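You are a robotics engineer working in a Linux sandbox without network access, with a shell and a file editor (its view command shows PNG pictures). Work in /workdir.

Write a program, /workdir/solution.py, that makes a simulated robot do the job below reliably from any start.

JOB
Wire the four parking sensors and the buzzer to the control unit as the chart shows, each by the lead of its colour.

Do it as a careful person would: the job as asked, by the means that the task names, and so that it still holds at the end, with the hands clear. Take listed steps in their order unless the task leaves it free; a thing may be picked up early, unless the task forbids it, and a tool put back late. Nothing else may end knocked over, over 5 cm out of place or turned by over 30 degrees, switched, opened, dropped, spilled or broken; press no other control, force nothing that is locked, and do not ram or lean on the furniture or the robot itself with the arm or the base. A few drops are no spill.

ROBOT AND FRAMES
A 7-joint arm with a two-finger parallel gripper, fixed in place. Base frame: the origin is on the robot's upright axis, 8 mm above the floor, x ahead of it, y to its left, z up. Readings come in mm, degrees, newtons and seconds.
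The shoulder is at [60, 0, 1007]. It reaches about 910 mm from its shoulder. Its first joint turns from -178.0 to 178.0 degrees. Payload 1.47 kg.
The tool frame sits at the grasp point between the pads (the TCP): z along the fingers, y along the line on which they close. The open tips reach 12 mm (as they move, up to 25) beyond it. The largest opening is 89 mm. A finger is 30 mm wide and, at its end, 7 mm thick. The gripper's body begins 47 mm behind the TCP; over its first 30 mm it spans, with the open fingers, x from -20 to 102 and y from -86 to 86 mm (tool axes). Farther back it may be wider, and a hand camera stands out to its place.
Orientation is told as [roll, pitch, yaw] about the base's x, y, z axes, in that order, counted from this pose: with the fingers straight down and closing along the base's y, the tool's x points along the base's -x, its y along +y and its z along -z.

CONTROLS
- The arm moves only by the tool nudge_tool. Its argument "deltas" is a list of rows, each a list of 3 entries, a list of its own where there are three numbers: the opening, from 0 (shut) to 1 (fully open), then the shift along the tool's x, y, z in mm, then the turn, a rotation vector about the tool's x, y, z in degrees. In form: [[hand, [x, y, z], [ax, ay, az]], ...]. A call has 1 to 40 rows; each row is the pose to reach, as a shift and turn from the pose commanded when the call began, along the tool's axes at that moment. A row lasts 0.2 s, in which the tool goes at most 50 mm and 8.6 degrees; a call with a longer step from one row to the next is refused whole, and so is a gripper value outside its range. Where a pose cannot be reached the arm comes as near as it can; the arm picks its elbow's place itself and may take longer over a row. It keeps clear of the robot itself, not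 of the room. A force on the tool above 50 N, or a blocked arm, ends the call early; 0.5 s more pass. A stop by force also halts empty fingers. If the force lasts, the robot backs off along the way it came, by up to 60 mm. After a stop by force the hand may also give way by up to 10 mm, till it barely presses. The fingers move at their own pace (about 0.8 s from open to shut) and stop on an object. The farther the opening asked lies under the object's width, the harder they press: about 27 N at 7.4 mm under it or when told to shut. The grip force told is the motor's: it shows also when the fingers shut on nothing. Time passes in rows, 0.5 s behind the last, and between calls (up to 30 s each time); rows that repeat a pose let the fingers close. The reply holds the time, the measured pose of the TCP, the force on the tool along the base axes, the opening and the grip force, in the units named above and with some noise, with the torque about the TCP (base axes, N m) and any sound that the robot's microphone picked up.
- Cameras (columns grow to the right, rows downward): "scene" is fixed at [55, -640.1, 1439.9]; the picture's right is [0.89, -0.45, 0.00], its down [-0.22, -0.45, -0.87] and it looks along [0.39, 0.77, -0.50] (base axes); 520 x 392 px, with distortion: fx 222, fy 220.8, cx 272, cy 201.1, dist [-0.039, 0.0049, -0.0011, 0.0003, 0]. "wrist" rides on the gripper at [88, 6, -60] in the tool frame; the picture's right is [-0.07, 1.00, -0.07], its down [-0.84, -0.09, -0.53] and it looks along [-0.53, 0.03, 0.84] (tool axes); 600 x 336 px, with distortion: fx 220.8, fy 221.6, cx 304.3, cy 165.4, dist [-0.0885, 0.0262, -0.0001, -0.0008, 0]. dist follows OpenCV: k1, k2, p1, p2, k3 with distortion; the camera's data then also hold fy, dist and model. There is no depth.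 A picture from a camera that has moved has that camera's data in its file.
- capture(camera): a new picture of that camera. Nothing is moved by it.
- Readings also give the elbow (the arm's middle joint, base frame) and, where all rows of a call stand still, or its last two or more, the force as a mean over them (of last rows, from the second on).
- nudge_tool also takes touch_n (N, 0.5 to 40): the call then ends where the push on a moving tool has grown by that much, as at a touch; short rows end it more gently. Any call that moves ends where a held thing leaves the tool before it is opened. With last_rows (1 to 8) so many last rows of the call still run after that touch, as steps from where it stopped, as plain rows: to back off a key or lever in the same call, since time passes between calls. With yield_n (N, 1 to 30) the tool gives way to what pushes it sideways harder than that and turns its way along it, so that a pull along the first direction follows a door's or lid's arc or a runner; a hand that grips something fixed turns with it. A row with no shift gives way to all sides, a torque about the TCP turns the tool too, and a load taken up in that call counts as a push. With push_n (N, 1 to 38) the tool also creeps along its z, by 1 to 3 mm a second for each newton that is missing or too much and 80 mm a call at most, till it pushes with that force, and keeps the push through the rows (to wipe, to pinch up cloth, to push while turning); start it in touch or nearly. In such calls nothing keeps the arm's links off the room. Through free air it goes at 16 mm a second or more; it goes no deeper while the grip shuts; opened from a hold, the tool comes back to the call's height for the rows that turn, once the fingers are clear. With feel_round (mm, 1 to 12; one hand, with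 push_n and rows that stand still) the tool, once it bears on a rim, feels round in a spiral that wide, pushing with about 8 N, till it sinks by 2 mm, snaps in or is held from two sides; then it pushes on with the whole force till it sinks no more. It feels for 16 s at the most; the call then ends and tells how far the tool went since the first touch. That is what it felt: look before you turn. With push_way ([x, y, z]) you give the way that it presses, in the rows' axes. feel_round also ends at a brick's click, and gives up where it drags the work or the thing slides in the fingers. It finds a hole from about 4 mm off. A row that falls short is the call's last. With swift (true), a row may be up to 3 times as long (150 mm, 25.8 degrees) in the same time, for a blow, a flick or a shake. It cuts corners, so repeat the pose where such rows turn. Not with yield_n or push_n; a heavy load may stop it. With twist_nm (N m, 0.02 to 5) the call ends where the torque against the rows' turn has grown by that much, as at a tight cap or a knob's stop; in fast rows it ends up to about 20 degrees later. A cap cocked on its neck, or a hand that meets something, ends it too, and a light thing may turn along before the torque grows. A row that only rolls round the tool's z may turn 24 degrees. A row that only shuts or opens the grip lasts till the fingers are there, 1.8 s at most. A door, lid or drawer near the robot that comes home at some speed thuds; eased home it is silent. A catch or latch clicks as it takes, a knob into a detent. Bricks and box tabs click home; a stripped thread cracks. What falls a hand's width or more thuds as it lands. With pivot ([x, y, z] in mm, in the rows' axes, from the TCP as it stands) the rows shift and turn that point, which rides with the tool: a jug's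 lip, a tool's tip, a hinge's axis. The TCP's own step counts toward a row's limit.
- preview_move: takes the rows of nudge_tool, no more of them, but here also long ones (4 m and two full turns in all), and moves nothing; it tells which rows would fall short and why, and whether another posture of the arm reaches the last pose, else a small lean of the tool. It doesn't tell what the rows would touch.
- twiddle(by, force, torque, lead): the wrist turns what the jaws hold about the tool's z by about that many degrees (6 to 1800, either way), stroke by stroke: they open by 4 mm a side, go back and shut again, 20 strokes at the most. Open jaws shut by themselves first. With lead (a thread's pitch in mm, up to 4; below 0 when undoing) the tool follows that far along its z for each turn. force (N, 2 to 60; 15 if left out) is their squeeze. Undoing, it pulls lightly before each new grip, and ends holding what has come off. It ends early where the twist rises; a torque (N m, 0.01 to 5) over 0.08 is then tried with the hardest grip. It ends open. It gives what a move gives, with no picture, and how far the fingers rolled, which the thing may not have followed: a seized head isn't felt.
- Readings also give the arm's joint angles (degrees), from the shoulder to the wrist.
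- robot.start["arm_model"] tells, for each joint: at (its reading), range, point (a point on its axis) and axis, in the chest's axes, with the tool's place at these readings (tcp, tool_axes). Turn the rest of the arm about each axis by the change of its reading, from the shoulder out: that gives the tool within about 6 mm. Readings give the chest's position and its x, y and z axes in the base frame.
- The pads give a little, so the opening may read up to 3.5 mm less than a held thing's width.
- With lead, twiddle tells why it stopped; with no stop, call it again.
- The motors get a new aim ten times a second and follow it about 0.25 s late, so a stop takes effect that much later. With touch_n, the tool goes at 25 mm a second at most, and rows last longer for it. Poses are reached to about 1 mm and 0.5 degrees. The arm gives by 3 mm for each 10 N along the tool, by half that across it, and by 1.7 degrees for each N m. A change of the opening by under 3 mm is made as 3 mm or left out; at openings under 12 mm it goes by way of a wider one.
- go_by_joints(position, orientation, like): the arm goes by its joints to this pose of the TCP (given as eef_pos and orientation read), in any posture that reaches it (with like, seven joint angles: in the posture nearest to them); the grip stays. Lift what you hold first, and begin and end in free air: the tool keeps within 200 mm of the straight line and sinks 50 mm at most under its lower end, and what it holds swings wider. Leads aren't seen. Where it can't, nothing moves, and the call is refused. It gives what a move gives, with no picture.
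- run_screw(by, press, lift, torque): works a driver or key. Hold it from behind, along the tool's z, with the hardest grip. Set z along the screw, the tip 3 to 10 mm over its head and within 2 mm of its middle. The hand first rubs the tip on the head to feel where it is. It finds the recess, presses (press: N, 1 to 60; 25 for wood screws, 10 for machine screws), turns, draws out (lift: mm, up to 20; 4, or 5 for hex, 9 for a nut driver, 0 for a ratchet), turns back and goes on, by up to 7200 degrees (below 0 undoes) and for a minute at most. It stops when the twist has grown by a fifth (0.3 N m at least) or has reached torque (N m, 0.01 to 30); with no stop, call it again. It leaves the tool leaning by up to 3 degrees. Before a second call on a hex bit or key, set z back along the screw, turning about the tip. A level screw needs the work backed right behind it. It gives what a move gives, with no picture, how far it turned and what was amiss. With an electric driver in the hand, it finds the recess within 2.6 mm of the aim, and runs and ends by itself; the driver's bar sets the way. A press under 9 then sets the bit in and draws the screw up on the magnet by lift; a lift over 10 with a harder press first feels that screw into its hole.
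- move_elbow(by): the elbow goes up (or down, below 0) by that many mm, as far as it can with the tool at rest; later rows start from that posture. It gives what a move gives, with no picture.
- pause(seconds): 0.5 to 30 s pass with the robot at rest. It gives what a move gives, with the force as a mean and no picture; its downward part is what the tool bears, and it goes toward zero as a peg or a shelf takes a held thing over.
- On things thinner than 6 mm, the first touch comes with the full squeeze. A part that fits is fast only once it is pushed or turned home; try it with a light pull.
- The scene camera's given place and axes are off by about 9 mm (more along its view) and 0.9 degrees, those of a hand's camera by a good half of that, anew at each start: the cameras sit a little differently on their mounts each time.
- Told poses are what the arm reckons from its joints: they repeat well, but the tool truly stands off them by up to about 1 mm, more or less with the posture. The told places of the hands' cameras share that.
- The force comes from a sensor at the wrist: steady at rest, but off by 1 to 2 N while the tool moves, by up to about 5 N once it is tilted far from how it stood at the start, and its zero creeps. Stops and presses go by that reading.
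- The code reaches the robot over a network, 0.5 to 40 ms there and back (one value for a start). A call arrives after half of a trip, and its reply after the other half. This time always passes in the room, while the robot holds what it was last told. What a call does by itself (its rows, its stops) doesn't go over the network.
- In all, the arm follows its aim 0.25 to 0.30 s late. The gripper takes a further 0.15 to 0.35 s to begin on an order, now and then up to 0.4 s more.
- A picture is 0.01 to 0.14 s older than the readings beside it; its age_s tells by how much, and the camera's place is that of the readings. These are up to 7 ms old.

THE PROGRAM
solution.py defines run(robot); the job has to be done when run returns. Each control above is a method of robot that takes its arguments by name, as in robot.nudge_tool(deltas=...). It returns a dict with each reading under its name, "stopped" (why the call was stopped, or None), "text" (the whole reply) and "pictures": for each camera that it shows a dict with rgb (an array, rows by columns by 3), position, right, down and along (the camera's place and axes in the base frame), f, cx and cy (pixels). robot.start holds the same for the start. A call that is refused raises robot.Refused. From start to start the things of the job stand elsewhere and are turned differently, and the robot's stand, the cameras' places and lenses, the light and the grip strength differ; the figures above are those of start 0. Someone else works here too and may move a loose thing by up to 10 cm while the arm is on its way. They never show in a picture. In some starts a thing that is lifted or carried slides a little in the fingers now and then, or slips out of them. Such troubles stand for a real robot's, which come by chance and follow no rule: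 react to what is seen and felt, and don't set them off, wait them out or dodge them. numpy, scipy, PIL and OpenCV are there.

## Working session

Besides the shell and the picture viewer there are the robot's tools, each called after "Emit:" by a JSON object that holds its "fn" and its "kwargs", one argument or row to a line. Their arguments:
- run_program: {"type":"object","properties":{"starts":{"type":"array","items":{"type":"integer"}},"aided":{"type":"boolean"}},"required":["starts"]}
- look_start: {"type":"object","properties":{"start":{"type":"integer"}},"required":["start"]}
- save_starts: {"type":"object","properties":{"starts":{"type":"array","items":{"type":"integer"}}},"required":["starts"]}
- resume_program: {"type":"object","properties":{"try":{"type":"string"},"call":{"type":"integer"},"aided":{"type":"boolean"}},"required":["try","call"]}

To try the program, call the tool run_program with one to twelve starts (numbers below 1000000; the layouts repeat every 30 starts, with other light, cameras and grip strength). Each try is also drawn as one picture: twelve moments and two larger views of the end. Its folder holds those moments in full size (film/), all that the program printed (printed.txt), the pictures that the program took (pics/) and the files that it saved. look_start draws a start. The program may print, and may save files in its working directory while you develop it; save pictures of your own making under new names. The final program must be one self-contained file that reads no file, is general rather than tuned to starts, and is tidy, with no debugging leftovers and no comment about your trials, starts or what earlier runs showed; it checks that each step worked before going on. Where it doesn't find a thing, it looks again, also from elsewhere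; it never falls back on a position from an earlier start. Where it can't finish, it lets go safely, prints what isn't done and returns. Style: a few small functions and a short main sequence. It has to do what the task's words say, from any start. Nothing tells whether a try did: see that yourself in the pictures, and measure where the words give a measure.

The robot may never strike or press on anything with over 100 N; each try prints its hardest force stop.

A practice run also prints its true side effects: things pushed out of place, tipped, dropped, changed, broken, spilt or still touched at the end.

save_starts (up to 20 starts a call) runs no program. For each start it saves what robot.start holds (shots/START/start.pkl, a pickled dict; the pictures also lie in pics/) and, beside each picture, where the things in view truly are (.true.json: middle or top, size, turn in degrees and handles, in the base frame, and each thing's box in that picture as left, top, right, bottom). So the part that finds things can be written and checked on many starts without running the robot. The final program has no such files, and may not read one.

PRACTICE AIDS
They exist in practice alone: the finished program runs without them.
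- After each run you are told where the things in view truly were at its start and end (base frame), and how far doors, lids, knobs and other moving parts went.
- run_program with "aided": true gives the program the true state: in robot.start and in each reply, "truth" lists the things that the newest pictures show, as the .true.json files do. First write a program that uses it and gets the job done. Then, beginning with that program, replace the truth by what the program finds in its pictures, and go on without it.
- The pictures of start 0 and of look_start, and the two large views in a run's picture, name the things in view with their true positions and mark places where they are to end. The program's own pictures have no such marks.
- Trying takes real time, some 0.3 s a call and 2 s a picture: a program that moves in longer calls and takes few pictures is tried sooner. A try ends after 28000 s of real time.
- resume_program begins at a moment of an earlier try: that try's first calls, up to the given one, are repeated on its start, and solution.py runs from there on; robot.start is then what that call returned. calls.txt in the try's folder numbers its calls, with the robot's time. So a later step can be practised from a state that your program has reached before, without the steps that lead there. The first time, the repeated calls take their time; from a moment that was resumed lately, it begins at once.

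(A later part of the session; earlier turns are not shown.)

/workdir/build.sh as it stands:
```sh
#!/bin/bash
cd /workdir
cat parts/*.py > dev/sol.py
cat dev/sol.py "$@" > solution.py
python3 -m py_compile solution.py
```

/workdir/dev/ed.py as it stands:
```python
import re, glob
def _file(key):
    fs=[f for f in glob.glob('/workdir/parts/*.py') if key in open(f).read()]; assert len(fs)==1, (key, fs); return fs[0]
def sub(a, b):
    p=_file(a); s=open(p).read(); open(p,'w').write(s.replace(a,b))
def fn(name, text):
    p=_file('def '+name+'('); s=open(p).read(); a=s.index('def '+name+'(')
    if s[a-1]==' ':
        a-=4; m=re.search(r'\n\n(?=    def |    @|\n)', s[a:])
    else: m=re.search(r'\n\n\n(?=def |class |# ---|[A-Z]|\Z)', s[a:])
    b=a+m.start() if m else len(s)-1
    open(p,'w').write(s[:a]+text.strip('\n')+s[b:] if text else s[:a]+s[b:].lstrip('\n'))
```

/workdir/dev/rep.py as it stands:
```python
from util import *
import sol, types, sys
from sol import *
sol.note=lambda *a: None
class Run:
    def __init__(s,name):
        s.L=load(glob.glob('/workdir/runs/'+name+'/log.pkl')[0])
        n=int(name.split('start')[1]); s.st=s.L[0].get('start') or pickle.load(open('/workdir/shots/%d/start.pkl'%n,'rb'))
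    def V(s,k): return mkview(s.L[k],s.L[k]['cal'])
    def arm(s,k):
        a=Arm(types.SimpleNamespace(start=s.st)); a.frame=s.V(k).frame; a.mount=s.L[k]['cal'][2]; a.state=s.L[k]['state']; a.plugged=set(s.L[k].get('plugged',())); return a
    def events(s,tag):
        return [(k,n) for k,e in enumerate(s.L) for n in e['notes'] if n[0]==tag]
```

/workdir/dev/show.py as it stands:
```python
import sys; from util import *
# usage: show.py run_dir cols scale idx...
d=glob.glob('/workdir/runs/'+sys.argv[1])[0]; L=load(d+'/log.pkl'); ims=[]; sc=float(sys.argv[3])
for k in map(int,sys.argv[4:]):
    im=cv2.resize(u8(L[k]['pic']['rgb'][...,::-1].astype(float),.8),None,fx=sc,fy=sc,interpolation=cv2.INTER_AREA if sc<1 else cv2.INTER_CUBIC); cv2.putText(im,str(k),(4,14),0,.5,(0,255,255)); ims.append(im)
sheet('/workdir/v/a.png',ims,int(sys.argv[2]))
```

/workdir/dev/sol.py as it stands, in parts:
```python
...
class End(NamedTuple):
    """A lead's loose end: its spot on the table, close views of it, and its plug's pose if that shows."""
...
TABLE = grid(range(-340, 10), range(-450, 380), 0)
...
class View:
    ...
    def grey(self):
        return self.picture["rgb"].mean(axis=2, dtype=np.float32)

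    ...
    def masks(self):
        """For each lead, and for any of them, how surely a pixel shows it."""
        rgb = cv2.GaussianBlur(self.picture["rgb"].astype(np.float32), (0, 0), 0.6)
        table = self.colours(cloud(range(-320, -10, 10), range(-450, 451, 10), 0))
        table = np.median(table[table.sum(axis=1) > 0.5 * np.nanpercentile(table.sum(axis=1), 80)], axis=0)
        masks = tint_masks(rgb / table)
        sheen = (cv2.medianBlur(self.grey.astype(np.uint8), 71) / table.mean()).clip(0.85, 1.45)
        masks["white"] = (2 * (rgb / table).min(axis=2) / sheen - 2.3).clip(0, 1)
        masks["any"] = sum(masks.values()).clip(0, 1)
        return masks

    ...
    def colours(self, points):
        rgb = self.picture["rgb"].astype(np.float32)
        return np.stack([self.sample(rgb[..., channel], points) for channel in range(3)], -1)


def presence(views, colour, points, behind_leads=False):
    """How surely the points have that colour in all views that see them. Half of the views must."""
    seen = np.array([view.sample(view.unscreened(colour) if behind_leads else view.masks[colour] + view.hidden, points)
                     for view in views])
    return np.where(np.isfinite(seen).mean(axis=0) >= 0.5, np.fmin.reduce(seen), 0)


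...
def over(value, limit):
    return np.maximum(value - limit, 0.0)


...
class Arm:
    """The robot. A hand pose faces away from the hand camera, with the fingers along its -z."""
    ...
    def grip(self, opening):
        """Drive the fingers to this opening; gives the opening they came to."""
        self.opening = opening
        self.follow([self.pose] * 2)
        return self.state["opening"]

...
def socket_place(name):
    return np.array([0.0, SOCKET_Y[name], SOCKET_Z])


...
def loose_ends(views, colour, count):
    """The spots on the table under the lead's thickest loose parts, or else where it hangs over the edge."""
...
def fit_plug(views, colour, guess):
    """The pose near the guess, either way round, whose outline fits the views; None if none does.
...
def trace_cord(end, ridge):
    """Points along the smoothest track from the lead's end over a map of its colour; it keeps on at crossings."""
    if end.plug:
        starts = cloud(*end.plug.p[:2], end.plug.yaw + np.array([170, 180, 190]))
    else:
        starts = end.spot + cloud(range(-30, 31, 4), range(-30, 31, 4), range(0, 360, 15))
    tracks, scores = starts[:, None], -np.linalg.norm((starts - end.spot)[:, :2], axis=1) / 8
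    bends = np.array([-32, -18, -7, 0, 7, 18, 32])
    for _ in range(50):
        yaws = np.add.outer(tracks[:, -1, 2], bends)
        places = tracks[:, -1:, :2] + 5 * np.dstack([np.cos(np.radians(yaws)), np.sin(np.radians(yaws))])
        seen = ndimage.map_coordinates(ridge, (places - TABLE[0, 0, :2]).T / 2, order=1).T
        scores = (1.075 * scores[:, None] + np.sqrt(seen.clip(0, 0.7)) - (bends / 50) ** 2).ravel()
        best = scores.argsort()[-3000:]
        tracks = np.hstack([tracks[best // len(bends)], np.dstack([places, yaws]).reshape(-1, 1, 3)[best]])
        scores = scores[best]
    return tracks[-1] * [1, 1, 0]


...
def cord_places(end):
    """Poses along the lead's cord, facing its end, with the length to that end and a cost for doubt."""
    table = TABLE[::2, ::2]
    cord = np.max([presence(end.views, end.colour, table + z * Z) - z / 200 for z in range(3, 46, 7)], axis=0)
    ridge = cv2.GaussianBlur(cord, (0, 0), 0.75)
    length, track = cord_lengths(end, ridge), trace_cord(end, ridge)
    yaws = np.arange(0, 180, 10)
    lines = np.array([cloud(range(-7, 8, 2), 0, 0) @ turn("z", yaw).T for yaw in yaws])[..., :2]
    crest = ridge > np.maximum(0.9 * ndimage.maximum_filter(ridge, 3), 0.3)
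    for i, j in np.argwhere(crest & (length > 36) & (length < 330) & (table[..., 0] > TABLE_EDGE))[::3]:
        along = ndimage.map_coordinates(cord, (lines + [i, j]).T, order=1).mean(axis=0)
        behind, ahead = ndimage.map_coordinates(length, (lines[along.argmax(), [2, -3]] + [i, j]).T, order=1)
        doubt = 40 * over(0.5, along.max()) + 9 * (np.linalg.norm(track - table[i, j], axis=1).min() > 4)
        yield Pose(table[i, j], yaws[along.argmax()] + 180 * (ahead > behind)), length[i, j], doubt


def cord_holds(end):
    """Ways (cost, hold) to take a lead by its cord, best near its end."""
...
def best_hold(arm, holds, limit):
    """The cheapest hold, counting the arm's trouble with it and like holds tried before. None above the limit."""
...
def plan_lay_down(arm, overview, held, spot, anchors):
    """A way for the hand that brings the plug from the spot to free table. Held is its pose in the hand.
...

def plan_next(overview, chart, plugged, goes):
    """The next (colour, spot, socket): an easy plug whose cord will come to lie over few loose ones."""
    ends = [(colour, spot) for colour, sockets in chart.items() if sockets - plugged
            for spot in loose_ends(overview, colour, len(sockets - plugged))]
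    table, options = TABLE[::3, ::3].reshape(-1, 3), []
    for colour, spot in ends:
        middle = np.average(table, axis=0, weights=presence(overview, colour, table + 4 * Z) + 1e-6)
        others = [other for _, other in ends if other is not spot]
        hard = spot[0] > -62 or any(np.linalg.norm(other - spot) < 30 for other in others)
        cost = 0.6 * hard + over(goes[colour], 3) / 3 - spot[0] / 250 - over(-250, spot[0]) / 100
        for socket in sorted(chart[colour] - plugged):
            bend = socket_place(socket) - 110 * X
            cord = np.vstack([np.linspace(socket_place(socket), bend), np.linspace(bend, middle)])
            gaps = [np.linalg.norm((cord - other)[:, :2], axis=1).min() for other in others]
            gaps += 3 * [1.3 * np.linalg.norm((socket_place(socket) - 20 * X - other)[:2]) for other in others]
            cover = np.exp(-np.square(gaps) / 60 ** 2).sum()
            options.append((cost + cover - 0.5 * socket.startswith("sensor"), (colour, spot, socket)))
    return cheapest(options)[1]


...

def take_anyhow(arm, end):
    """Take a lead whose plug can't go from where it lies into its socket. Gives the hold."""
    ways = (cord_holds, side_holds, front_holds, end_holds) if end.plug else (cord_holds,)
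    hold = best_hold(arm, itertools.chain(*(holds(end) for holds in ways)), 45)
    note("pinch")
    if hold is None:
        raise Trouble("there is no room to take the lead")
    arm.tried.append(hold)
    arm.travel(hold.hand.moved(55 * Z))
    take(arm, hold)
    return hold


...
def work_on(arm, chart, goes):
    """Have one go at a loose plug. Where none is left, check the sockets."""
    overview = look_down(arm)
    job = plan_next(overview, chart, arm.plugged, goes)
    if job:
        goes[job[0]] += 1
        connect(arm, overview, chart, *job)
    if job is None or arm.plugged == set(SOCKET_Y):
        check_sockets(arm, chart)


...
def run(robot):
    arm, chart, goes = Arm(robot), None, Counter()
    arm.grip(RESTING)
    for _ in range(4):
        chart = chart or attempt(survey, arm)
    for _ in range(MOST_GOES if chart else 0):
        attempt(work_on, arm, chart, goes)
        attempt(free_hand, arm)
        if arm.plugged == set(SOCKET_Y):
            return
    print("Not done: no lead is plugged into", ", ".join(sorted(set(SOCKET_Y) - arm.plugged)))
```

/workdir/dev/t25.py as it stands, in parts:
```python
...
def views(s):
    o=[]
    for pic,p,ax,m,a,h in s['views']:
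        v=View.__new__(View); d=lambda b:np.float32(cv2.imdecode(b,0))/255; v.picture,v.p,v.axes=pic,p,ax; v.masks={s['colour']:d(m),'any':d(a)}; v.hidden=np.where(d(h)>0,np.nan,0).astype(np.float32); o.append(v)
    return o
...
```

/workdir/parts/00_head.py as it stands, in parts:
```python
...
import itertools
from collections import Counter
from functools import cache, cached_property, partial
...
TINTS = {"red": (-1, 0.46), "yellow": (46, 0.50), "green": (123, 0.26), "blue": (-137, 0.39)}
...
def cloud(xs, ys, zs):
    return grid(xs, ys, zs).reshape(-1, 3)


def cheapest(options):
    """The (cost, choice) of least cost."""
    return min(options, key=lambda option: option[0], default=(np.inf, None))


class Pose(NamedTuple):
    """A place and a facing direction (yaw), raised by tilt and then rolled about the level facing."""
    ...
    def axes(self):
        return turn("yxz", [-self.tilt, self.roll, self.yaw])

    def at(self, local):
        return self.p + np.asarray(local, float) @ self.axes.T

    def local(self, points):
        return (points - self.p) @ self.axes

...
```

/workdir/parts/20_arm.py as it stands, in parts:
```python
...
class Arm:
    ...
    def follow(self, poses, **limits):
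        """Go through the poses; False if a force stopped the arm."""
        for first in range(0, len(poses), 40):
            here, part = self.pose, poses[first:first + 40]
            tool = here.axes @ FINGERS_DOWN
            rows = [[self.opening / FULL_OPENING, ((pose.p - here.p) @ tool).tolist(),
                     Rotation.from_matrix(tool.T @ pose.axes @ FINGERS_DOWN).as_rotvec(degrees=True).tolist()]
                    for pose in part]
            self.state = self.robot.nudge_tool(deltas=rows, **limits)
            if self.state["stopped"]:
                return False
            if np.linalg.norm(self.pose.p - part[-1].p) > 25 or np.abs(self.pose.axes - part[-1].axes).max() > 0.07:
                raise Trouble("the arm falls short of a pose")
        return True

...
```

```bash
cd /workdir; grep -E "end yellow|CHART" runs/022_start24/log.txt | head -6 | cut -c1-120; grep -E -A4 "CONNECT yellow" runs/022_start24/log.txt | head -14 | cut -c1-150;  cd dev; python3 lg.py '022_start24' | head -8 | cut -c1-170; python3 show.py 022_start24 3 0.9 8 9 10 11 60 61
```

```text
  67 #10 c37 CHART
  80 #13 c48 end yellow 0.71 [-6.0 114.0 12.0]
  80 #13 c48 end yellow 0.67 [-82.0 48.0 12.0]
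 104 #18 c66 end yellow 0.71 [-6.0 114.0 12.0]
 104 #18 c66 end yellow 0.68 [-82.0 48.0 12.0]
 128 #23 c84 end yellow 0.70 [-4.0 116.0 12.0]
  93 #16 c60 CONNECT yellow sensor 2 [-6.0 114.0 0.0] <[-5.4 113.3 7.8] [-112.9 0.3 0.0]>
  93 #16 c60 hold inf None None
  93 #16 c60 hold 103.97 (<[-22.5 116.7 29.9] [-10.9 24.0 -0.3]> 42 28.00) [7.0 0.0 -27.3]
  93 #16 c60 pinch
  93 #16 c60 TROUBLE there is no room to take the lead
--
 118 #21 c78 CONNECT yellow sensor 2 [-6.0 114.0 0.0] <[-5.5 113.5 7.8] [-112.9 0.3 0.0]>
 118 #21 c78 hold inf None None
 118 #21 c78 hold 102.63 (<[-22.6 116.9 29.9] [-10.9 24.0 -0.3]> 42 28.00) [7.0 0.0 -27.3]
 118 #21 c78 pinch
 118 #21 c78 TROUBLE there is no room to take the lead
--
 142 #26 c96 CONNECT yellow sensor 2 [-4.0 116.0 0.0] <[-5.5 113.4 7.8] [-112.6 0.1 0.0]>
 142 #26 c96 hold inf None None
== 022_start24
93 #16 yellow s2 -6 114 <-5 113 -113 0.3 0> | MOVE 104 <-22 117 30 -11 24 -0.3> 42 28 7 0 -27 | TROUBLE there is no room to take the lead c60
118 #21 yellow s2 -6 114 <-6 114 -113 0.3 0> | MOVE 103 <-23 117 30 -11 24 -0.3> 42 28 7 0 -27 | TROUBLE there is no room to take the lead c78
142 #26 yellow s2 -4 116 <-6 113 -113 0.1 0> | MOVE 101 <-23 117 30 -11 24 -0.1> 42 28 7 0 -27 | TROUBLE there is no room to take the lead c96
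164 #31 yellow s2 -6 114 <-6 114 -113 0.5 0> | MOVE 103 <-23 117 30 -11 24 -0.5> 42 28 7 0 -27 | TROUBLE there is no room to take the lead c114
313 #50 yellow s2 -6 114 <-5 113 -113 0.3 0> | MOVE 104 <-23 117 30 -11 24 -0.3> 42 28 7 0 -27 | TROUBLE there is no room to take the lead c213
337 #55 yellow s2 -4 116 <-6 113 -113 0.2 0> | MOVE 103 <-23 117 30 -11 24 -0.2> 42 28 7 0 -27 | TROUBLE there is no room to take the lead c231
429 #67 yellow s2 -4 116 <-5 113 -112 0.2 0> | MOVE 102 <-23 116 30 -10 24 -0.2> 42 28 7 0 -27 | TROUBLE there is no room to take the lead c289
```

View /workdir/v/a.png

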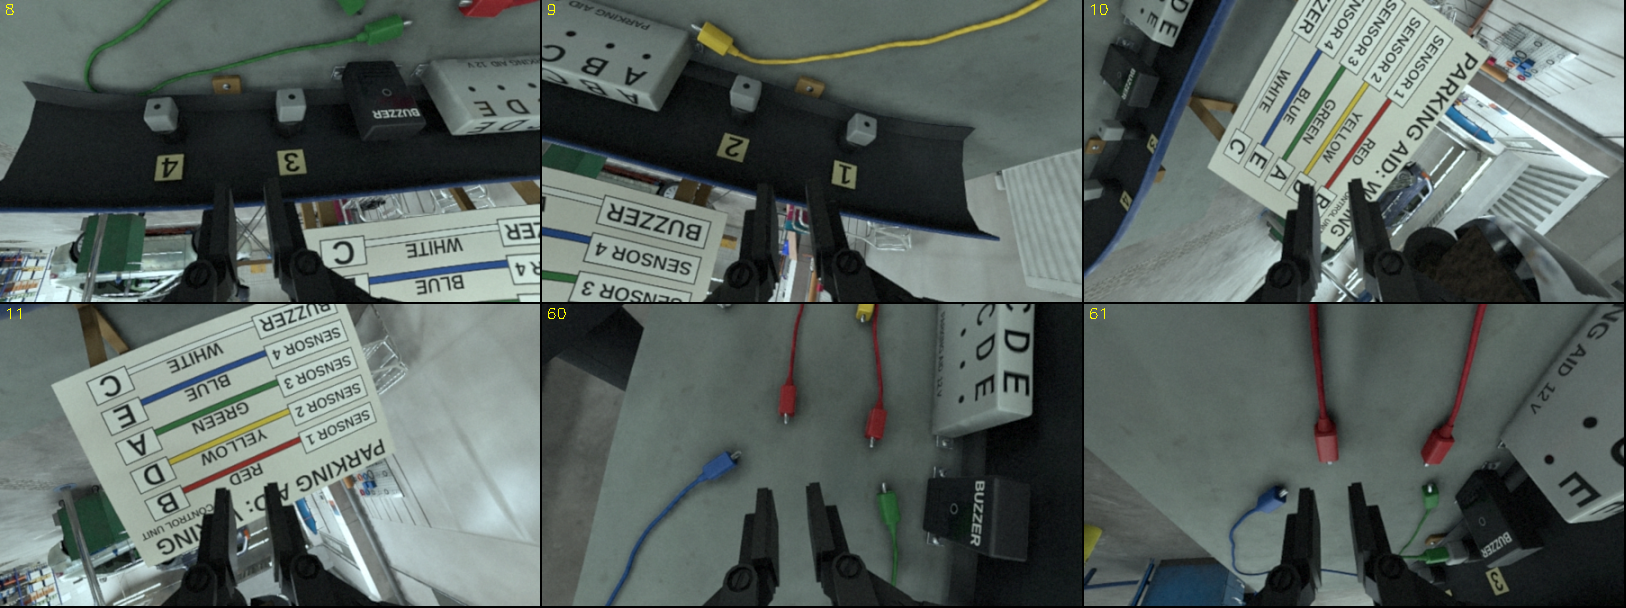

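```bash
cd /workdir/dev; python3 - <<'EOF'
from ed import *
sub('    for _ in range(50):\n        yaws = np.add.outer','    for _ in range(80):\n        yaws = np.add.outer')
sub('(length < 330)','(length < 400)')
EOF
cd ..; ./build.sh dev/h_log.py; cd dev; cat > t36.py <<'EOF'
from rep import *
import time
tiles=[]
for name,k in (('022_start24',16),('021_start12',60),('021_start12',89),('021_start13',79),('021_start13',36),('021_start12',109)):
    R=Run(name); n=dict(R.events('CONNECT'))[k]
    plug=Pose(*n[4]) if isinstance(n[4],tuple) else None
    ov=[R.V(j) for j in (k-4,k-3)]
    arm=R.arm(k); end=End(n[1],n[3],ov,plug); t=time.time()
    got=[]; sol.note=lambda *a: got.append(a)
    hs=list(cord_holds(end)); h=best_hold(arm,hs,60)
    print(name[9:],k,len(hs),'%.0f %s'%(got[-1][1],h and (np.round(h.hand.p[:2]).astype(int).tolist(),round(h.hand.yaw),round(h.grip.p[0]))),round(time.time()-t,1))
    v=min(ov,key=lambda v:abs(v.p[1]-n[3][1]))
    im=np.ascontiguousarray(np.nan_to_num(v.colours(TABLE+2*Z)).astype(np.uint8)[...,::-1])
    px=lambda p:(int(p[1]+450),int(p[0]+340))
    for p,l,d in cord_places(end): cv2.circle(im,px(p.p),1,(255,0,255) if d<5 else (0,0,0),-1)
    if h:
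        cv2.circle(im,px(h.hand.p),6,(255,255,0),1)
        p=arm.frame.at(h.hand.p); arm.state=dict(arm.state,eef_pos=p,orientation=Rotation.from_matrix(arm.frame.axes@h.hand.axes).as_euler('xyz',degrees=True))
        w=plan_lay_down(arm,ov,h.grip,n[3],[])
        cv2.line(im,px(w[-1].p),px(w[-1].at(h.grip.p)),(255,255,0),1); cv2.circle(im,px(w[-1].p),4,(255,255,0),-1)
    tiles.append(im[:,300:] if n[3][1]>0 else im[:,:530])
cv2.imwrite('../v/a.png',np.vstack([np.hstack(tiles[i:i+3]) for i in range(0,len(tiles),3)]))
EOF
python3 t36.py
```

```text
24 16 1532 8 ([-50, 250], 320, 136) 1.6
12 60 348 19 ([-120, 34], 340, 116) 0.7
12 89 640 10 ([-52, -318], 70, 152) 1.1
13 79 56 29 ([-108, -318], 70, 246) 0.4
13 36 88 17 ([-76, -172], 70, 52) 0.4
12 109 224 7 ([-290, 102], 260, 94) 0.6
```

View /workdir/v/a.png

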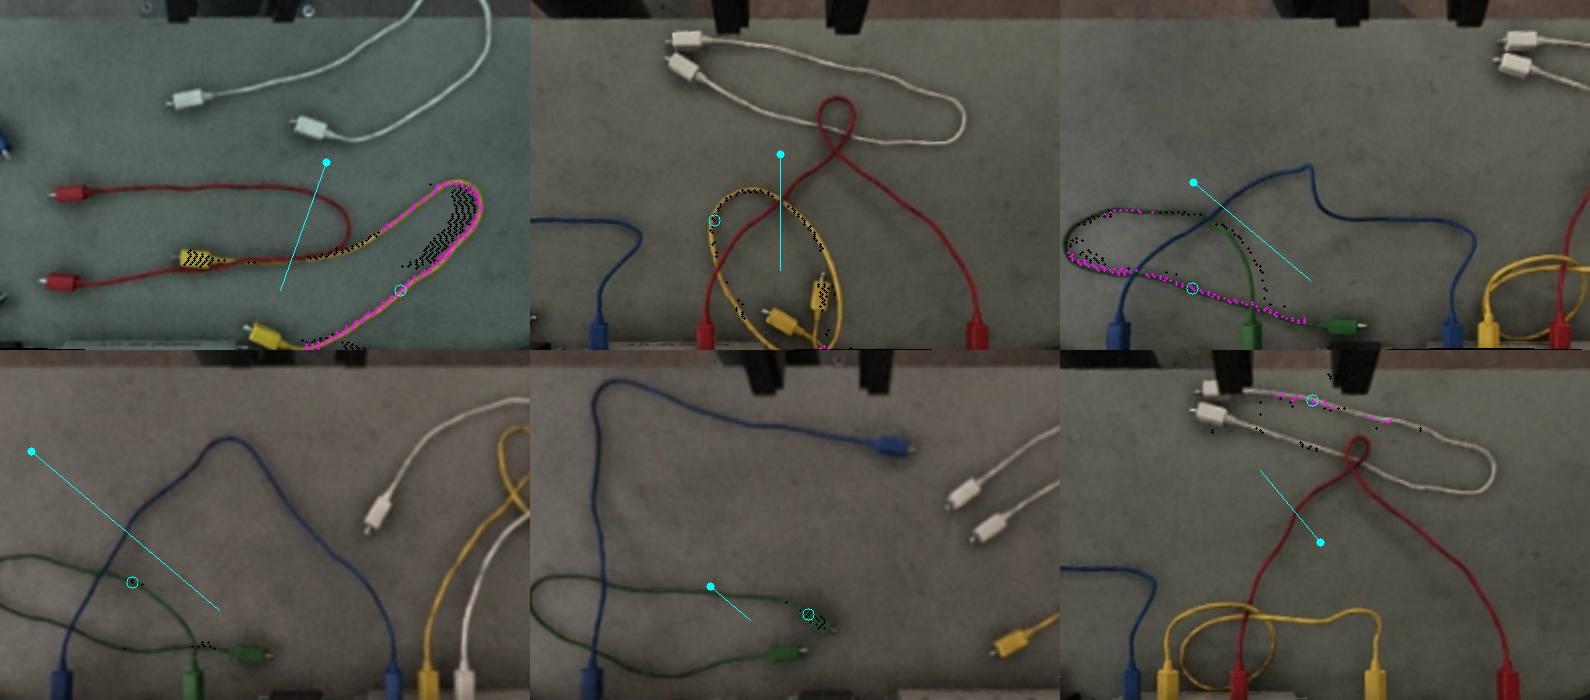

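```bash
cd /workdir/dev; cat > t37.py <<'EOF'
from rep import *
for d in sorted(glob.glob('/workdir/runs/02[12]_start*')):
    name=d.split('/')[-1]; R=Run(name); k=R.events('CONNECT')[0][0]
    ov=[R.V(j) for j in (k-4,k-3)]; row=[]
    for c in [*TINTS,'white']:
        m=np.sort(presence(ov,c,TABLE[::2,::2]+3*Z).ravel())[::-1]
        row.append('%s %.2f %.2f %.2f'%(c[0],m[100],m[450],m[1500]))
    print(name[9:],*row,sep=' | ')
EOF
python3 t37.py
```

```text
10 | r 0.99 0.68 0.08 | y 0.93 0.60 0.19 | g 1.00 0.51 0.00 | b 0.94 0.55 0.02 | w 1.00 0.36 0.05
11 | r 1.00 0.68 0.06 | y 0.92 0.66 0.15 | g 1.00 0.73 0.00 | b 1.00 0.66 0.01 | w 1.00 0.60 0.02
12 | r 0.92 0.45 0.10 | y 0.74 0.45 0.00 | g 0.81 0.51 0.00 | b 0.88 0.42 0.01 | w 1.00 0.39 0.09
13 | r 0.84 0.41 0.05 | y 0.65 0.36 0.11 | g 0.67 0.27 0.00 | b 0.80 0.28 0.02 | w 0.95 0.43 0.20
14 | r 0.83 0.56 0.05 | y 0.67 0.52 0.13 | g 0.86 0.38 0.00 | b 0.79 0.38 0.00 | w 1.00 0.47 0.00
16 | r 0.99 0.55 0.07 | y 0.79 0.56 0.22 | g 0.99 0.30 0.00 | b 0.87 0.35 0.03 | w 1.00 0.39 0.00
23 | r 0.98 0.63 0.05 | y 0.78 0.53 0.10 | g 1.00 0.49 0.00 | b 0.93 0.49 0.01 | w 1.00 0.74 0.05
5 | r 1.00 0.66 0.04 | y 0.85 0.62 0.17 | g 1.00 0.65 0.00 | b 1.00 0.52 0.03 | w 1.00 0.35 0.12
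17 | r 0.97 0.65 0.10 | y 0.80 0.60 0.15 | g 1.00 0.66 0.01 | b 0.94 0.51 0.00 | w 1.00 0.94 0.11
19 | r 0.98 0.66 0.01 | y 0.74 0.56 0.11 | g 0.96 0.64 0.00 | b 0.97 0.70 0.01 | w 1.00 0.58 0.00
20 | r 0.94 0.44 0.01 | y 0.81 0.53 0.17 | g 1.00 0.29 0.00 | b 0.97 0.32 0.01 | w 0.99 0.37 0.09
21 | r 0.94 0.62 0.04 | y 0.76 0.55 0.03 | g 0.94 0.52 0.00 | b 0.95 0.58 0.01 | w 0.99 0.24 0.00
22 | r 0.90 0.51 0.01 | y 0.75 0.54 0.14 | g 0.98 0.59 0.00 | b 0.94 0.59 0.02 | w 0.91 0.34 0.02
24 | r 0.88 0.60 0.02 | y 0.82 0.58 0.07 | g 0.96 0.48 0.00 | b 0.83 0.47 0.00 | w 1.00 0.57 0.06
25 | r 0.95 0.58 0.03 | y 0.71 0.54 0.19 | g 0.89 0.41 0.01 | b 0.91 0.45 0.03 | w 1.00 0.66 0.12
27 | r 0.95 0.60 0.05 | y 0.77 0.57 0.25 | g 0.99 0.64 0.02 | b 0.97 0.64 0.06 | w 1.00 0.78 0.01
28 | r 0.97 0.57 0.08 | y 0.80 0.43 0.16 | g 0.96 0.44 0.00 | b 1.00 0.53 0.04 | w 0.89 0.37 0.07
29 | r 0.90 0.58 0.08 | y 0.74 0.52 0.15 | g 0.83 0.43 0.00 | b 0.93 0.51 0.08 | w 0.90 0.34 0.08
```

```bash
cd /workdir/dev; python3 - <<'EOF'
from ed import *
sub('''    table = TABLE[::2, ::2]
    cord = np.max([presence(end.views, end.colour, table + z * Z) - z / 200 for z in range(3, 46, 7)], axis=0)
''','''    table, gain = TABLE[::2, ::2], end.views[0].p[2] / 220
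    cord = gain * np.max([presence(end.views, end.colour, table + z * Z) - z / 200 for z in range(3, 46, 7)], axis=0)
''')
fn('plan_next','''
def covering(socket, middle, spots):
    """How much a plug in the socket, with its cord running to the middle of its lead, would cover the spots."""
    hole = socket_place(socket) * [1, 1, 0]
    cord = np.vstack([np.linspace(hole, hole - 110 * X), np.linspace(hole - 110 * X, middle)])
    return sum(np.exp(-(np.linalg.norm(cord - spot, axis=1).min() / 60) ** 2)
               + 3 * np.exp(-(np.linalg.norm(hole - 20 * X - spot) / 46) ** 2) for spot in spots)


def plan_next(overview, chart, plugged, goes):
    """The next (colour, spot, socket): an easy plug whose cord will come to lie over few loose ones.

    Goes holds, for each colour, the spots that were worked on before.
    """
    ends = [(colour, spot) for colour, sockets in chart.items() if sockets - plugged
            for spot in loose_ends(overview, colour, len(sockets - plugged))]
    table, options = TABLE[::3, ::3].reshape(-1, 3), []
    for colour, spot in ends:
        middle = np.average(table, axis=0, weights=presence(overview, colour, table + 4 * Z) + 1e-6)
        others = [other for _, other in ends if other is not spot]
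        hard = spot[0] > -62 or any(np.linalg.norm(other - spot) < 30 for other in others)
        in_vain = sum(np.linalg.norm(old - spot) < 15 for old in goes[colour]) + over(len(goes[colour]), 3) / 2
        cost = 0.6 * hard + 0.5 * in_vain - spot[0] / 250 - over(-250, spot[0]) / 100
        options += [(cost + covering(socket, middle, others) - 0.5 * socket.startswith("sensor"), (colour, spot, socket))
                    for socket in sorted(chart[colour] - plugged)]
    return cheapest(options)[1]
''')
sub('goes[job[0]] += 1','goes[job[0]].append(job[1])')
sub('Arm(robot), None, Counter()','Arm(robot), None, defaultdict(list)')
sub('import Counter','import defaultdict')
sub('def take_anyhow(arm, end):','def take_anyhow(arm, end, overview):')
sub('take_anyhow(arm, end)\n','take_anyhow(arm, end, overview)\n')
sub('''    hold = best_hold(arm, itertools.chain(*(holds(end) for holds in ways)), 45)
''','''    far_off = ((cost + 5, hold) for cost, hold in cord_holds(end._replace(views=overview)))
    hold = best_hold(arm, itertools.chain(far_off, *(holds(end) for holds in ways)), 50)
''')
EOF
cd ..; ./build.sh dev/h_log.py; cd dev; python3 t36.py;  python3 lg.py '022_start2[02589]' | cut -c1-150 | grep -E "==|TROUBLE|BLOCKED|!|MISS"
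```

```text
24 16 1560 8 ([-48, 250], 310, 136) 1.7
12 60 412 15 ([-92, 142], 210, -76) 0.8
12 89 684 9 ([-52, -316], 70, 150) 1.1
13 79 212 16 ([-98, -294], 60, 96) 0.6
13 36 236 14 ([-86, -190], 60, 62) 0.5
12 109 636 6 ([-296, 74], 260, 66) 1.1
== 022_start20
516 #60 green A -46 -158 <-45 -156 92> | MOVE 10 <-51 -155 34 -10 14 0> 42 28 -0.6 -0 -27 | LAY -90 -180 | TROUBLE stopped in row 1: the held thing l 
== 022_start22
329 #42 yellow s2 -90 -40 <-93 -38 -98 0.9 0> | g 10 <12 0> 27 | ih -0.8 -0.5 -2.3 6 | 1xMISS | TROUBLE the arm falls short of a pose c241
== 022_start25
269 #34 red s1 -134 108 <-135 108 9 -70 0.5 0> | TROUBLE the plug does not lie as it seemed c172
865 #98 blue E -186 -114 <-186 -113 89 0.4 0> | g 8 <6 0> 27 | TROUBLE stopped in row 36: touch; the comm c531
1068 #118 red B -166 172 <-166 172 10 -131 -10 0> | MOVE 4 <-167 166 38 -221 24 -10> 42 28 -9 0 -27 | WIDTH 37 | ! c640
== 022_start28
740 #79 white C -254 32 <-251 30 -46 0.3 0> | TROUBLE the plug does not lie as it seemed c453
768 #85 white C -254 32 <-251 30 -46> | TROUBLE the plug does not lie as it seemed c474
842 #96 white C -204 26 <-203 26 -46 -1.5 0> | TROUBLE the plug does not lie as it seemed c522
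868 #102 white C -204 26 <-203 26 -46 -1.1 0> | TROUBLE the plug does not lie as it seemed c543
== 022_start29
747 #81 white buzzer -210 -106 <-211 -106 -36 0.5 0> | MOVE 11 <-202 -95 32 -126 24 0.5> 42 28 3 0 -27 | LAY -160 -100 | TROUBLE stopped in row 1: the
```

```bash
cd /workdir; grep -E "^ *[0-9]+ #(79|80|85|86|96|97|102|103|108|109) " runs/022_start28/log.txt | grep -vE " end |push" | cut -c1-140; echo; grep -E "^ *[0-9]+ #(42|43) " runs/022_start22/log.txt | grep -vE " end |find" | cut -c1-140;  sed -n '/^c23[7-9] /p;/^c24[0-3] /p' runs/022_start22/moves.txt | cut -c1-170; cd dev; python3 show.py 022_start28 4 0.66 94 95 96 97
```

```text
 740 #79 c449 find 0.71 0.58
 740 #79 c449 fit 0.04 [-251.2 29.9 7.9 -45.7 0.3 -3.6 -0.6]
 740 #79 c449 CONNECT white C [-254.0 32.0 0.0] <[-251.2 29.9 7.9] [-45.7 0.3 0.0]>
 740 #79 c449 hold 0.43 (<[-257.5 36.3 29.1] [-45.7 12.3 0.0]> 27 15.00) [4.3 -0.0 -22.7]
 747 #80 c453 fit 0.18 [-252.5 29.1 12.7 -49.7 13.2 70.1 -0.9]
 747 #80 c453 hover 1.00 None
 747 #80 c453 TROUBLE the plug does not lie as it seemed
 768 #85 c470 find 0.69 0.57
 768 #85 c470 fit 0.05 [-251.3 30.0 7.8 -45.8 0.0 -4.0 -0.5]
 768 #85 c470 CONNECT white C [-254.0 32.0 0.0] <[-251.3 30.0 7.8] [-45.8 0.0 0.0]>
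 768 #85 c470 hold 7.72 (<[-257.5 36.4 29.1] [-45.8 12.0 0.0]> 27 15.00) [4.3 -0.0 -22.6]
 774 #86 c474 fit 0.19 [-252.8 29.3 12.5 -49.8 11.9 68.4 -0.8]
 774 #86 c474 hover 1.00 None
 774 #86 c474 TROUBLE the plug does not lie as it seemed
 842 #96 c518 find 0.75 0.61
 842 #96 c518 fit 0.05 [-203.1 25.5 8.3 -46.0 -1.5 -3.7 -0.4]
 842 #96 c518 CONNECT white C [-204.0 26.0 0.0] <[-203.1 25.5 8.3] [-46.0 -1.5 0.0]>
 842 #96 c518 hold 0.43 (<[-208.9 31.5 28.8] [-46.0 10.5 0.0]> 27 15.00) [4.4 -0.0 -21.7]
 848 #97 c522 fit 0.21 [-203.3 25.4 8.7 -46.0 -6.5 1.5 -0.8]
 848 #97 c522 hover 1.00 None
 848 #97 c522 TROUBLE the plug does not lie as it seemed
 868 #102 c539 find 0.72 0.60
 868 #102 c539 fit 0.05 [-203.1 25.7 8.2 -46.0 -1.1 -4.1 -0.4]
 868 #102 c539 CONNECT white C [-204.0 26.0 0.0] <[-203.1 25.7 8.2] [-46.0 -1.1 0.0]>
 868 #102 c539 hold 7.43 (<[-209.0 31.8 28.9] [-46.0 10.9 0.0]> 27 15.00) [4.4 -0.0 -21.9]
 874 #103 c543 fit 0.21 [-203.3 25.5 8.6 -46.0 -5.8 1.1 -0.8]
 874 #103 c543 hover 1.00 None
 874 #103 c543 TROUBLE the plug does not lie as it seemed
 895 #108 c560 find 0.73 0.61
 895 #108 c560 fit 0.05 [-203.3 25.8 8.2 -46.4 -1.2 -3.9 -0.4]
 895 #108 c560 CONNECT white C [-204.0 26.0 0.0] <[-203.3 25.8 8.2] [-46.4 -1.2 0.0]>
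 895 #108 c560 hold 14.43 (<[-209.1 31.9 28.9] [-46.4 10.8 0.0]> 27 15.00) [4.4 0.0 -21.9]
 895 #108 c560 hold 2.00 (<[-195.5 32.4 33.5] [-136.4 24.0 -1.2]> 42 28.00) [-1.0 0.0 -27.3]
 895 #108 c560 pinch
 915 #108 c570 lay <[-172.3 -13.4 70.0] [-136.5 23.9 0.0]> [-179.6 -20.4 44.6]

 329 #42 c206 fit 0.11 [-92.9 -37.6 8.1 -98.4 0.9 4.2 0.1]
 329 #42 c206 CONNECT yellow sensor 2 [-90.0 -40.0 0.0] <[-92.9 -37.6 8.1] [-98.4 0.9 0.0]>
 329 #42 c206 hold 10.95 (<[-91.6 -28.5 32.7] [-98.4 12.9 0.0]> 27 15.00) [3.5 -0.0 -26.1]
 334 #43 c210 fit 0.11 [-92.9 -37.6 9.5 -98.1 6.1 9.1 0.1]
 334 #43 c210 hold 9.72 (<[-91.7 -28.7 32.6] [-98.1 12.1 0.0]> 27 15.00) [4.0 -0.0 -24.4]
 334 #43 c210 hover 1.00 <[-92.9 -37.6 9.5] [-98.1 6.1 0.0]>
 344 #43 c214 carry 1.64 98.13 0
c237 nudge 2 377 <[-21.1 155.2 73.6] [0.9 4.0 -0.4]> [-27.9 -3.5 4.3] 15.2 [ -25   41   16   88  -17   51 -133]   
c238 nudge 2 378 <[-19.5 155.5 73.7] [1.1 3.7 -0.4]> [-29.4 -2.0 2.6] 15.2 [ -25   41   17   87  -17   51 -133]   
c239 nudge 2 379 <[-17.6 155.3 73.6] [1.1 3.5 -0.4]> [-31.7 -2.7 2.1] 15.2 [ -25   42   17   86  -17   52 -134]   
c240 nudge 2 380 <[-16.5 155.2 73.8] [1.1 3.3 -0.4]> [-34.6 -2.6 1.2] 14.8 [ -25   42   17   86  -17   52 -134]   
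c241 nudge 7 382 <[-17.7 155.2 72.8] [0.4 6.3 0.1]> [-1.1 -0.1 -0.5] 14.8 [ -24   40   16   90  -19   47 -131]   
c242 nudge 3 383 <[-20.9 155.5 72.4] [0.5 6.1 0.0]> [-4.6 -1.1 0.6] 14.8 [ -24   40   16   91  -19   47 -131]  stopped in row 1: the force on the tool changed by as much 
c243 nudge 9 384 <[-20.9 155.5 72.4] [0.4 6.1 0.0]> [-2.8 -0.8 1.0] 14.8 [ -24   40   16   91  -19   47 -131]  stopped in row 2: the force on the tool changed by as much 
```

View /workdir/v/a.png

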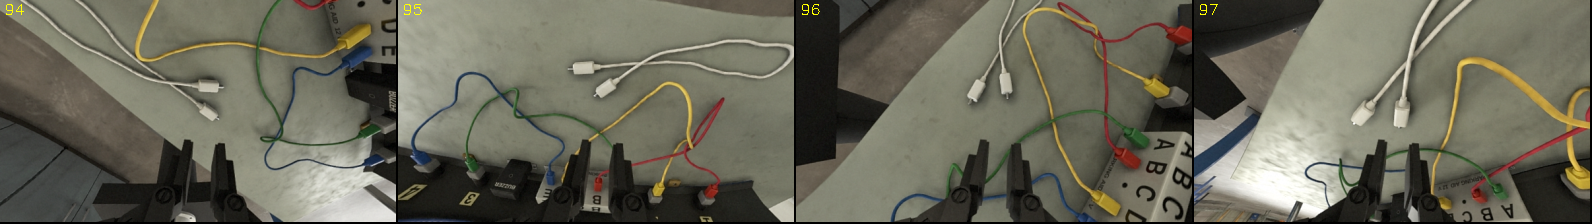

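```bash
cd /workdir/dev; cat > t38.py <<'EOF'
from rep import *
R=Run('022_start28'); t=[]
for k in (80,94,96,97):
    v=R.V(k); table=v.colours(cloud(range(-320,-10,10),range(-450,451,10),0)); s=table.sum(axis=1)/3
    p=Pose(*dict(R.events('CONNECT'))[79 if k==80 else 96][4])
    print(k,np.nanpercentile(s,[20,50,80,95]).round(),np.median(s[s>.5*np.nanpercentile(s,80)]).round(),v.colours(p.at([[0,0,7.5],[0,20,-7.5],[0,-20,-7.5]])).round())
    t.append(cv2.resize(v.masks['white']*255,None,fx=.66,fy=.66))
cv2.imwrite('../v/a.png',np.hstack(t))
EOF
python3 t38.py | tr -d '\n'
```

```text
80 [ 60.  99. 185. 219.] 165.0 [[182. 177. 158.] [ 57.  57.  45.] [112. 114.  96.]]94 [ 87. 113. 134. 174.] 115.0 [[179. 176. 156.] [ 90.  90.  74.] [ 90.  91.  75.]]96 [ 70.  86. 106. 115.] 88.0 [[179. 173. 154.] [ 81.  83.  66.] [ 83.  84.  70.]]97 [ 84. 130. 206. 247.] 177.0 [[201. 197. 174.] [ 95.  96.  78.] [108. 108.  94.]][ WARN:0@0.446] global loadsave.cpp:1063 imwrite_ Unsupported depth image for selected encoder is fallbacked to CV_8U.
```

View /workdir/v/a.png

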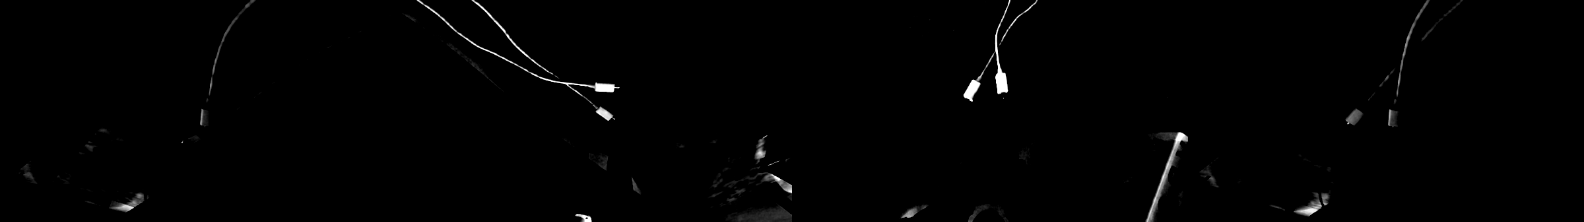

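```bash
cd /workdir/dev; cat > t39.py <<'EOF'
from rep import *
res=[]
for d in sorted(glob.glob('/workdir/runs/02[12]_start*')):
    name=d.split('/')[-1]; R=Run(name)
    for k,n in R.events('CONNECT'):
        if n[1]!='white' or not isinstance(n[4],tuple) or k+1>=len(R.L) or not any(m[0]=='hover' for m in R.L[k+1]['notes']): continue
        got=[]; sol.note=lambda *a: got.append(a)
        vs=[R.V(j) for j in (k-2,k-1,k,k+1)]; fit_plug(vs,'white',Pose(*n[4])); x=got[-1][2]
        tr=[vs[0].frame.local(np.array(t['centre'])) for j in (k-1,k,k+1) for t in R.L[j]['truth'] or [] if t['name'].startswith('white plug')]
        res.append((got[-1][1],min(np.linalg.norm(t-x[:3]) for t in tr)))
print(' '.join('%.2f/%.1f'%r for r in res)); print(np.mean(res,0))
EOF
python3 t39.py; python3 - <<'EOF'
from ed import *
sub('''        table = np.median(table[table.sum(axis=1) > 0.5 * np.nanpercentile(table.sum(axis=1), 80)], axis=0)
''','''        lit = table[table.sum(axis=1) > 0.5 * np.nanpercentile(table.sum(axis=1), 80)]
        dull, table = np.percentile(lit, [25, 50], axis=0)
''')
sub('''        sheen = (cv2.medianBlur(self.grey.astype(np.uint8), 71) / table.mean()).clip(0.85, 1.45)
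''','''        sheen = cv2.medianBlur(self.grey.astype(np.uint8), 71) / table.mean()
        sheen = sheen.clip(min(0.85, dull.mean() / table.mean()), 1.45)
''')
EOF
cd ..; ./build.sh dev/h_log.py; cd dev; python3 t39.py
```

```text
0.06/1.1 0.03/1.3 0.03/2.3 0.03/2.6 0.03/1.8 0.04/1.4 0.05/1.6 0.04/1.7 0.02/1.1 0.03/1.4 0.02/1.3 0.05/1.0 0.03/1.2 0.03/0.8 0.03/0.7 0.02/2.4 0.02/2.1 0.04/1.5 0.04/0.4 0.03/1.0 0.04/0.8 0.05/0.9 0.04/1.4 0.04/1.6 0.04/1.7 0.04/1.4 0.03/1.3 0.04/0.6 0.03/0.4 0.03/1.2 0.02/1.7 0.03/0.8 0.03/0.7 0.18/5.7 0.19/5.6 0.21/1.0 0.21/0.9 0.11/1.0 0.08/1.7 0.05/2.1 0.05/2.4
[0.05411776 1.55346488]
0.06/1.1 0.03/1.3 0.03/2.3 0.03/2.6 0.03/1.8 0.04/1.4 0.05/1.6 0.04/1.7 0.02/1.1 0.03/1.4 0.02/1.3 0.05/1.0 0.03/1.1 0.03/0.8 0.03/0.7 0.02/2.4 0.02/2.1 0.04/1.5 0.04/0.4 0.03/1.0 0.04/0.8 0.05/0.9 0.04/1.4 0.04/1.6 0.04/1.7 0.04/1.4 0.03/1.3 0.04/0.6 0.03/0.4 0.03/1.2 0.02/1.7 0.03/0.8 0.03/0.7 0.12/1.1 0.13/1.0 0.13/1.0 0.12/0.8 0.07/1.0 0.08/1.7 0.05/2.1 0.04/2.5
[0.04568344 1.3267223 ]
```

```bash
cd /workdir; sed -i 's/np.percentile(lit, \[25, 50\]/np.percentile(lit, [20, 50]/' parts/10_view.py; grep -E "^ *[0-9]+ #(43|44|45|46|47|48|49|50) " runs/022_start22/log.txt | grep -vE " end [rgbw]|find|fit|hover|hold" | cut -c6-100 | head -42;  sed -n '/^c24[4-7] /p' runs/022_start22/moves.txt | cut -c1-170
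```

```text
#43 c214 carry 1.64 98.13 0
#44 c217 inhand <[3.8 0.0 -24.6] [0.0 -6.0 0.0]> [-0.8 -0.5 -2.3] 6
#44 c221 push [-0.1 0.1 -0.3] -1.62 [155.1 70.0] False
#44 c222 push [-2.3 -0.4 0.7] 1.42 [155.3 70.8] False
#44 c223 push [-7.5 -2.2 3.2] 1.62 [155.4 71.0] False
#44 c224 push [-13.7 -3.1 4.2] 1.91 [155.4 71.2] False
#44 c225 ease [0.3 0.2 -0.1]
#44 c225 MISS
#44 c229 push [0.0 -0.4 -0.3] -1.53 [155.1 73.4] False
#44 c230 push [-1.0 -0.7 0.2] 1.47 [154.9 73.4] False
#44 c231 push [-4.0 -0.8 1.0] 2.97 [155.6 73.4] False
#44 c232 push [-10.1 -2.3 3.3] 3.74 [155.7 73.0] False
#44 c233 push [-11.6 -2.6 2.8] 5.91 [155.2 73.5] False
#44 c234 push [-15.0 -3.5 3.1] 6.83 [155.2 73.6] False
#44 c235 push [-20.3 -3.6 3.4] 7.33 [155.2 73.7] False
#44 c236 push [-25.6 -4.9 5.1] 7.47 [155.2 73.8] False
#44 c237 push [-27.8 -3.9 4.5] 8.25 [155.2 73.6] False
#44 c238 push [-29.4 -2.5 2.8] 9.93 [155.5 73.7] False
#44 c239 push [-31.7 -3.1 2.3] 11.79 [155.3 73.6] False
#44 c240 push [-34.6 -3.0 1.4] 12.86 [155.2 73.8] False
#44 c241 TROUBLE the arm falls short of a pose
#46 c253 end yellow 0.60 [-98.0 -68.0 12.0]
#46 c253 end yellow 0.57 [-22.0 152.0 30.0]
#49 c262 CONNECT yellow sensor 2 [-22.0 152.0 0.0] None
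#49 c262 pinch
#49 c269 lay <[-118.7 39.3 70.0] [69.8 0.3 0.0]> [-100.0 90.0 70.3]
c244 nudge 2 385 <[-17.7 155.4 72.4] [0.4 6.1 0.0]> [-0.0 0.3 -0.1] 20.7 [ -24   40   16   90  -19   48 -131]   
c245 nudge 2 387 <[-18.4 155.3 105.3] [0.4 6.2 0.0]> [-0.2 0.1 -0.3] 20.7 [ -25   37   17   89  -18   51 -132]   
c246 nudge 2 389 <[-18.4 155.3 105.3] [0.4 6.2 0.0]> [-0.0 0.3 -0.5] 16.6 [ -25   37   17   89  -18   51 -132]   
c247 nudge 2 390 <[-34.2 155.0 109.4] [0.4 6.2 0.0]> [-0.2 0.2 0.3] 16.6 [ -25   34   17   93  -17   50 -131]   
```

```bash
cd /workdir; sed -i 's/part\[-1\].axes).max() > 0.07/part[-1].axes).max() > 0.11/' parts/20_arm.py; ./build.sh dev/h_log.py
```

```text
(no output)
```

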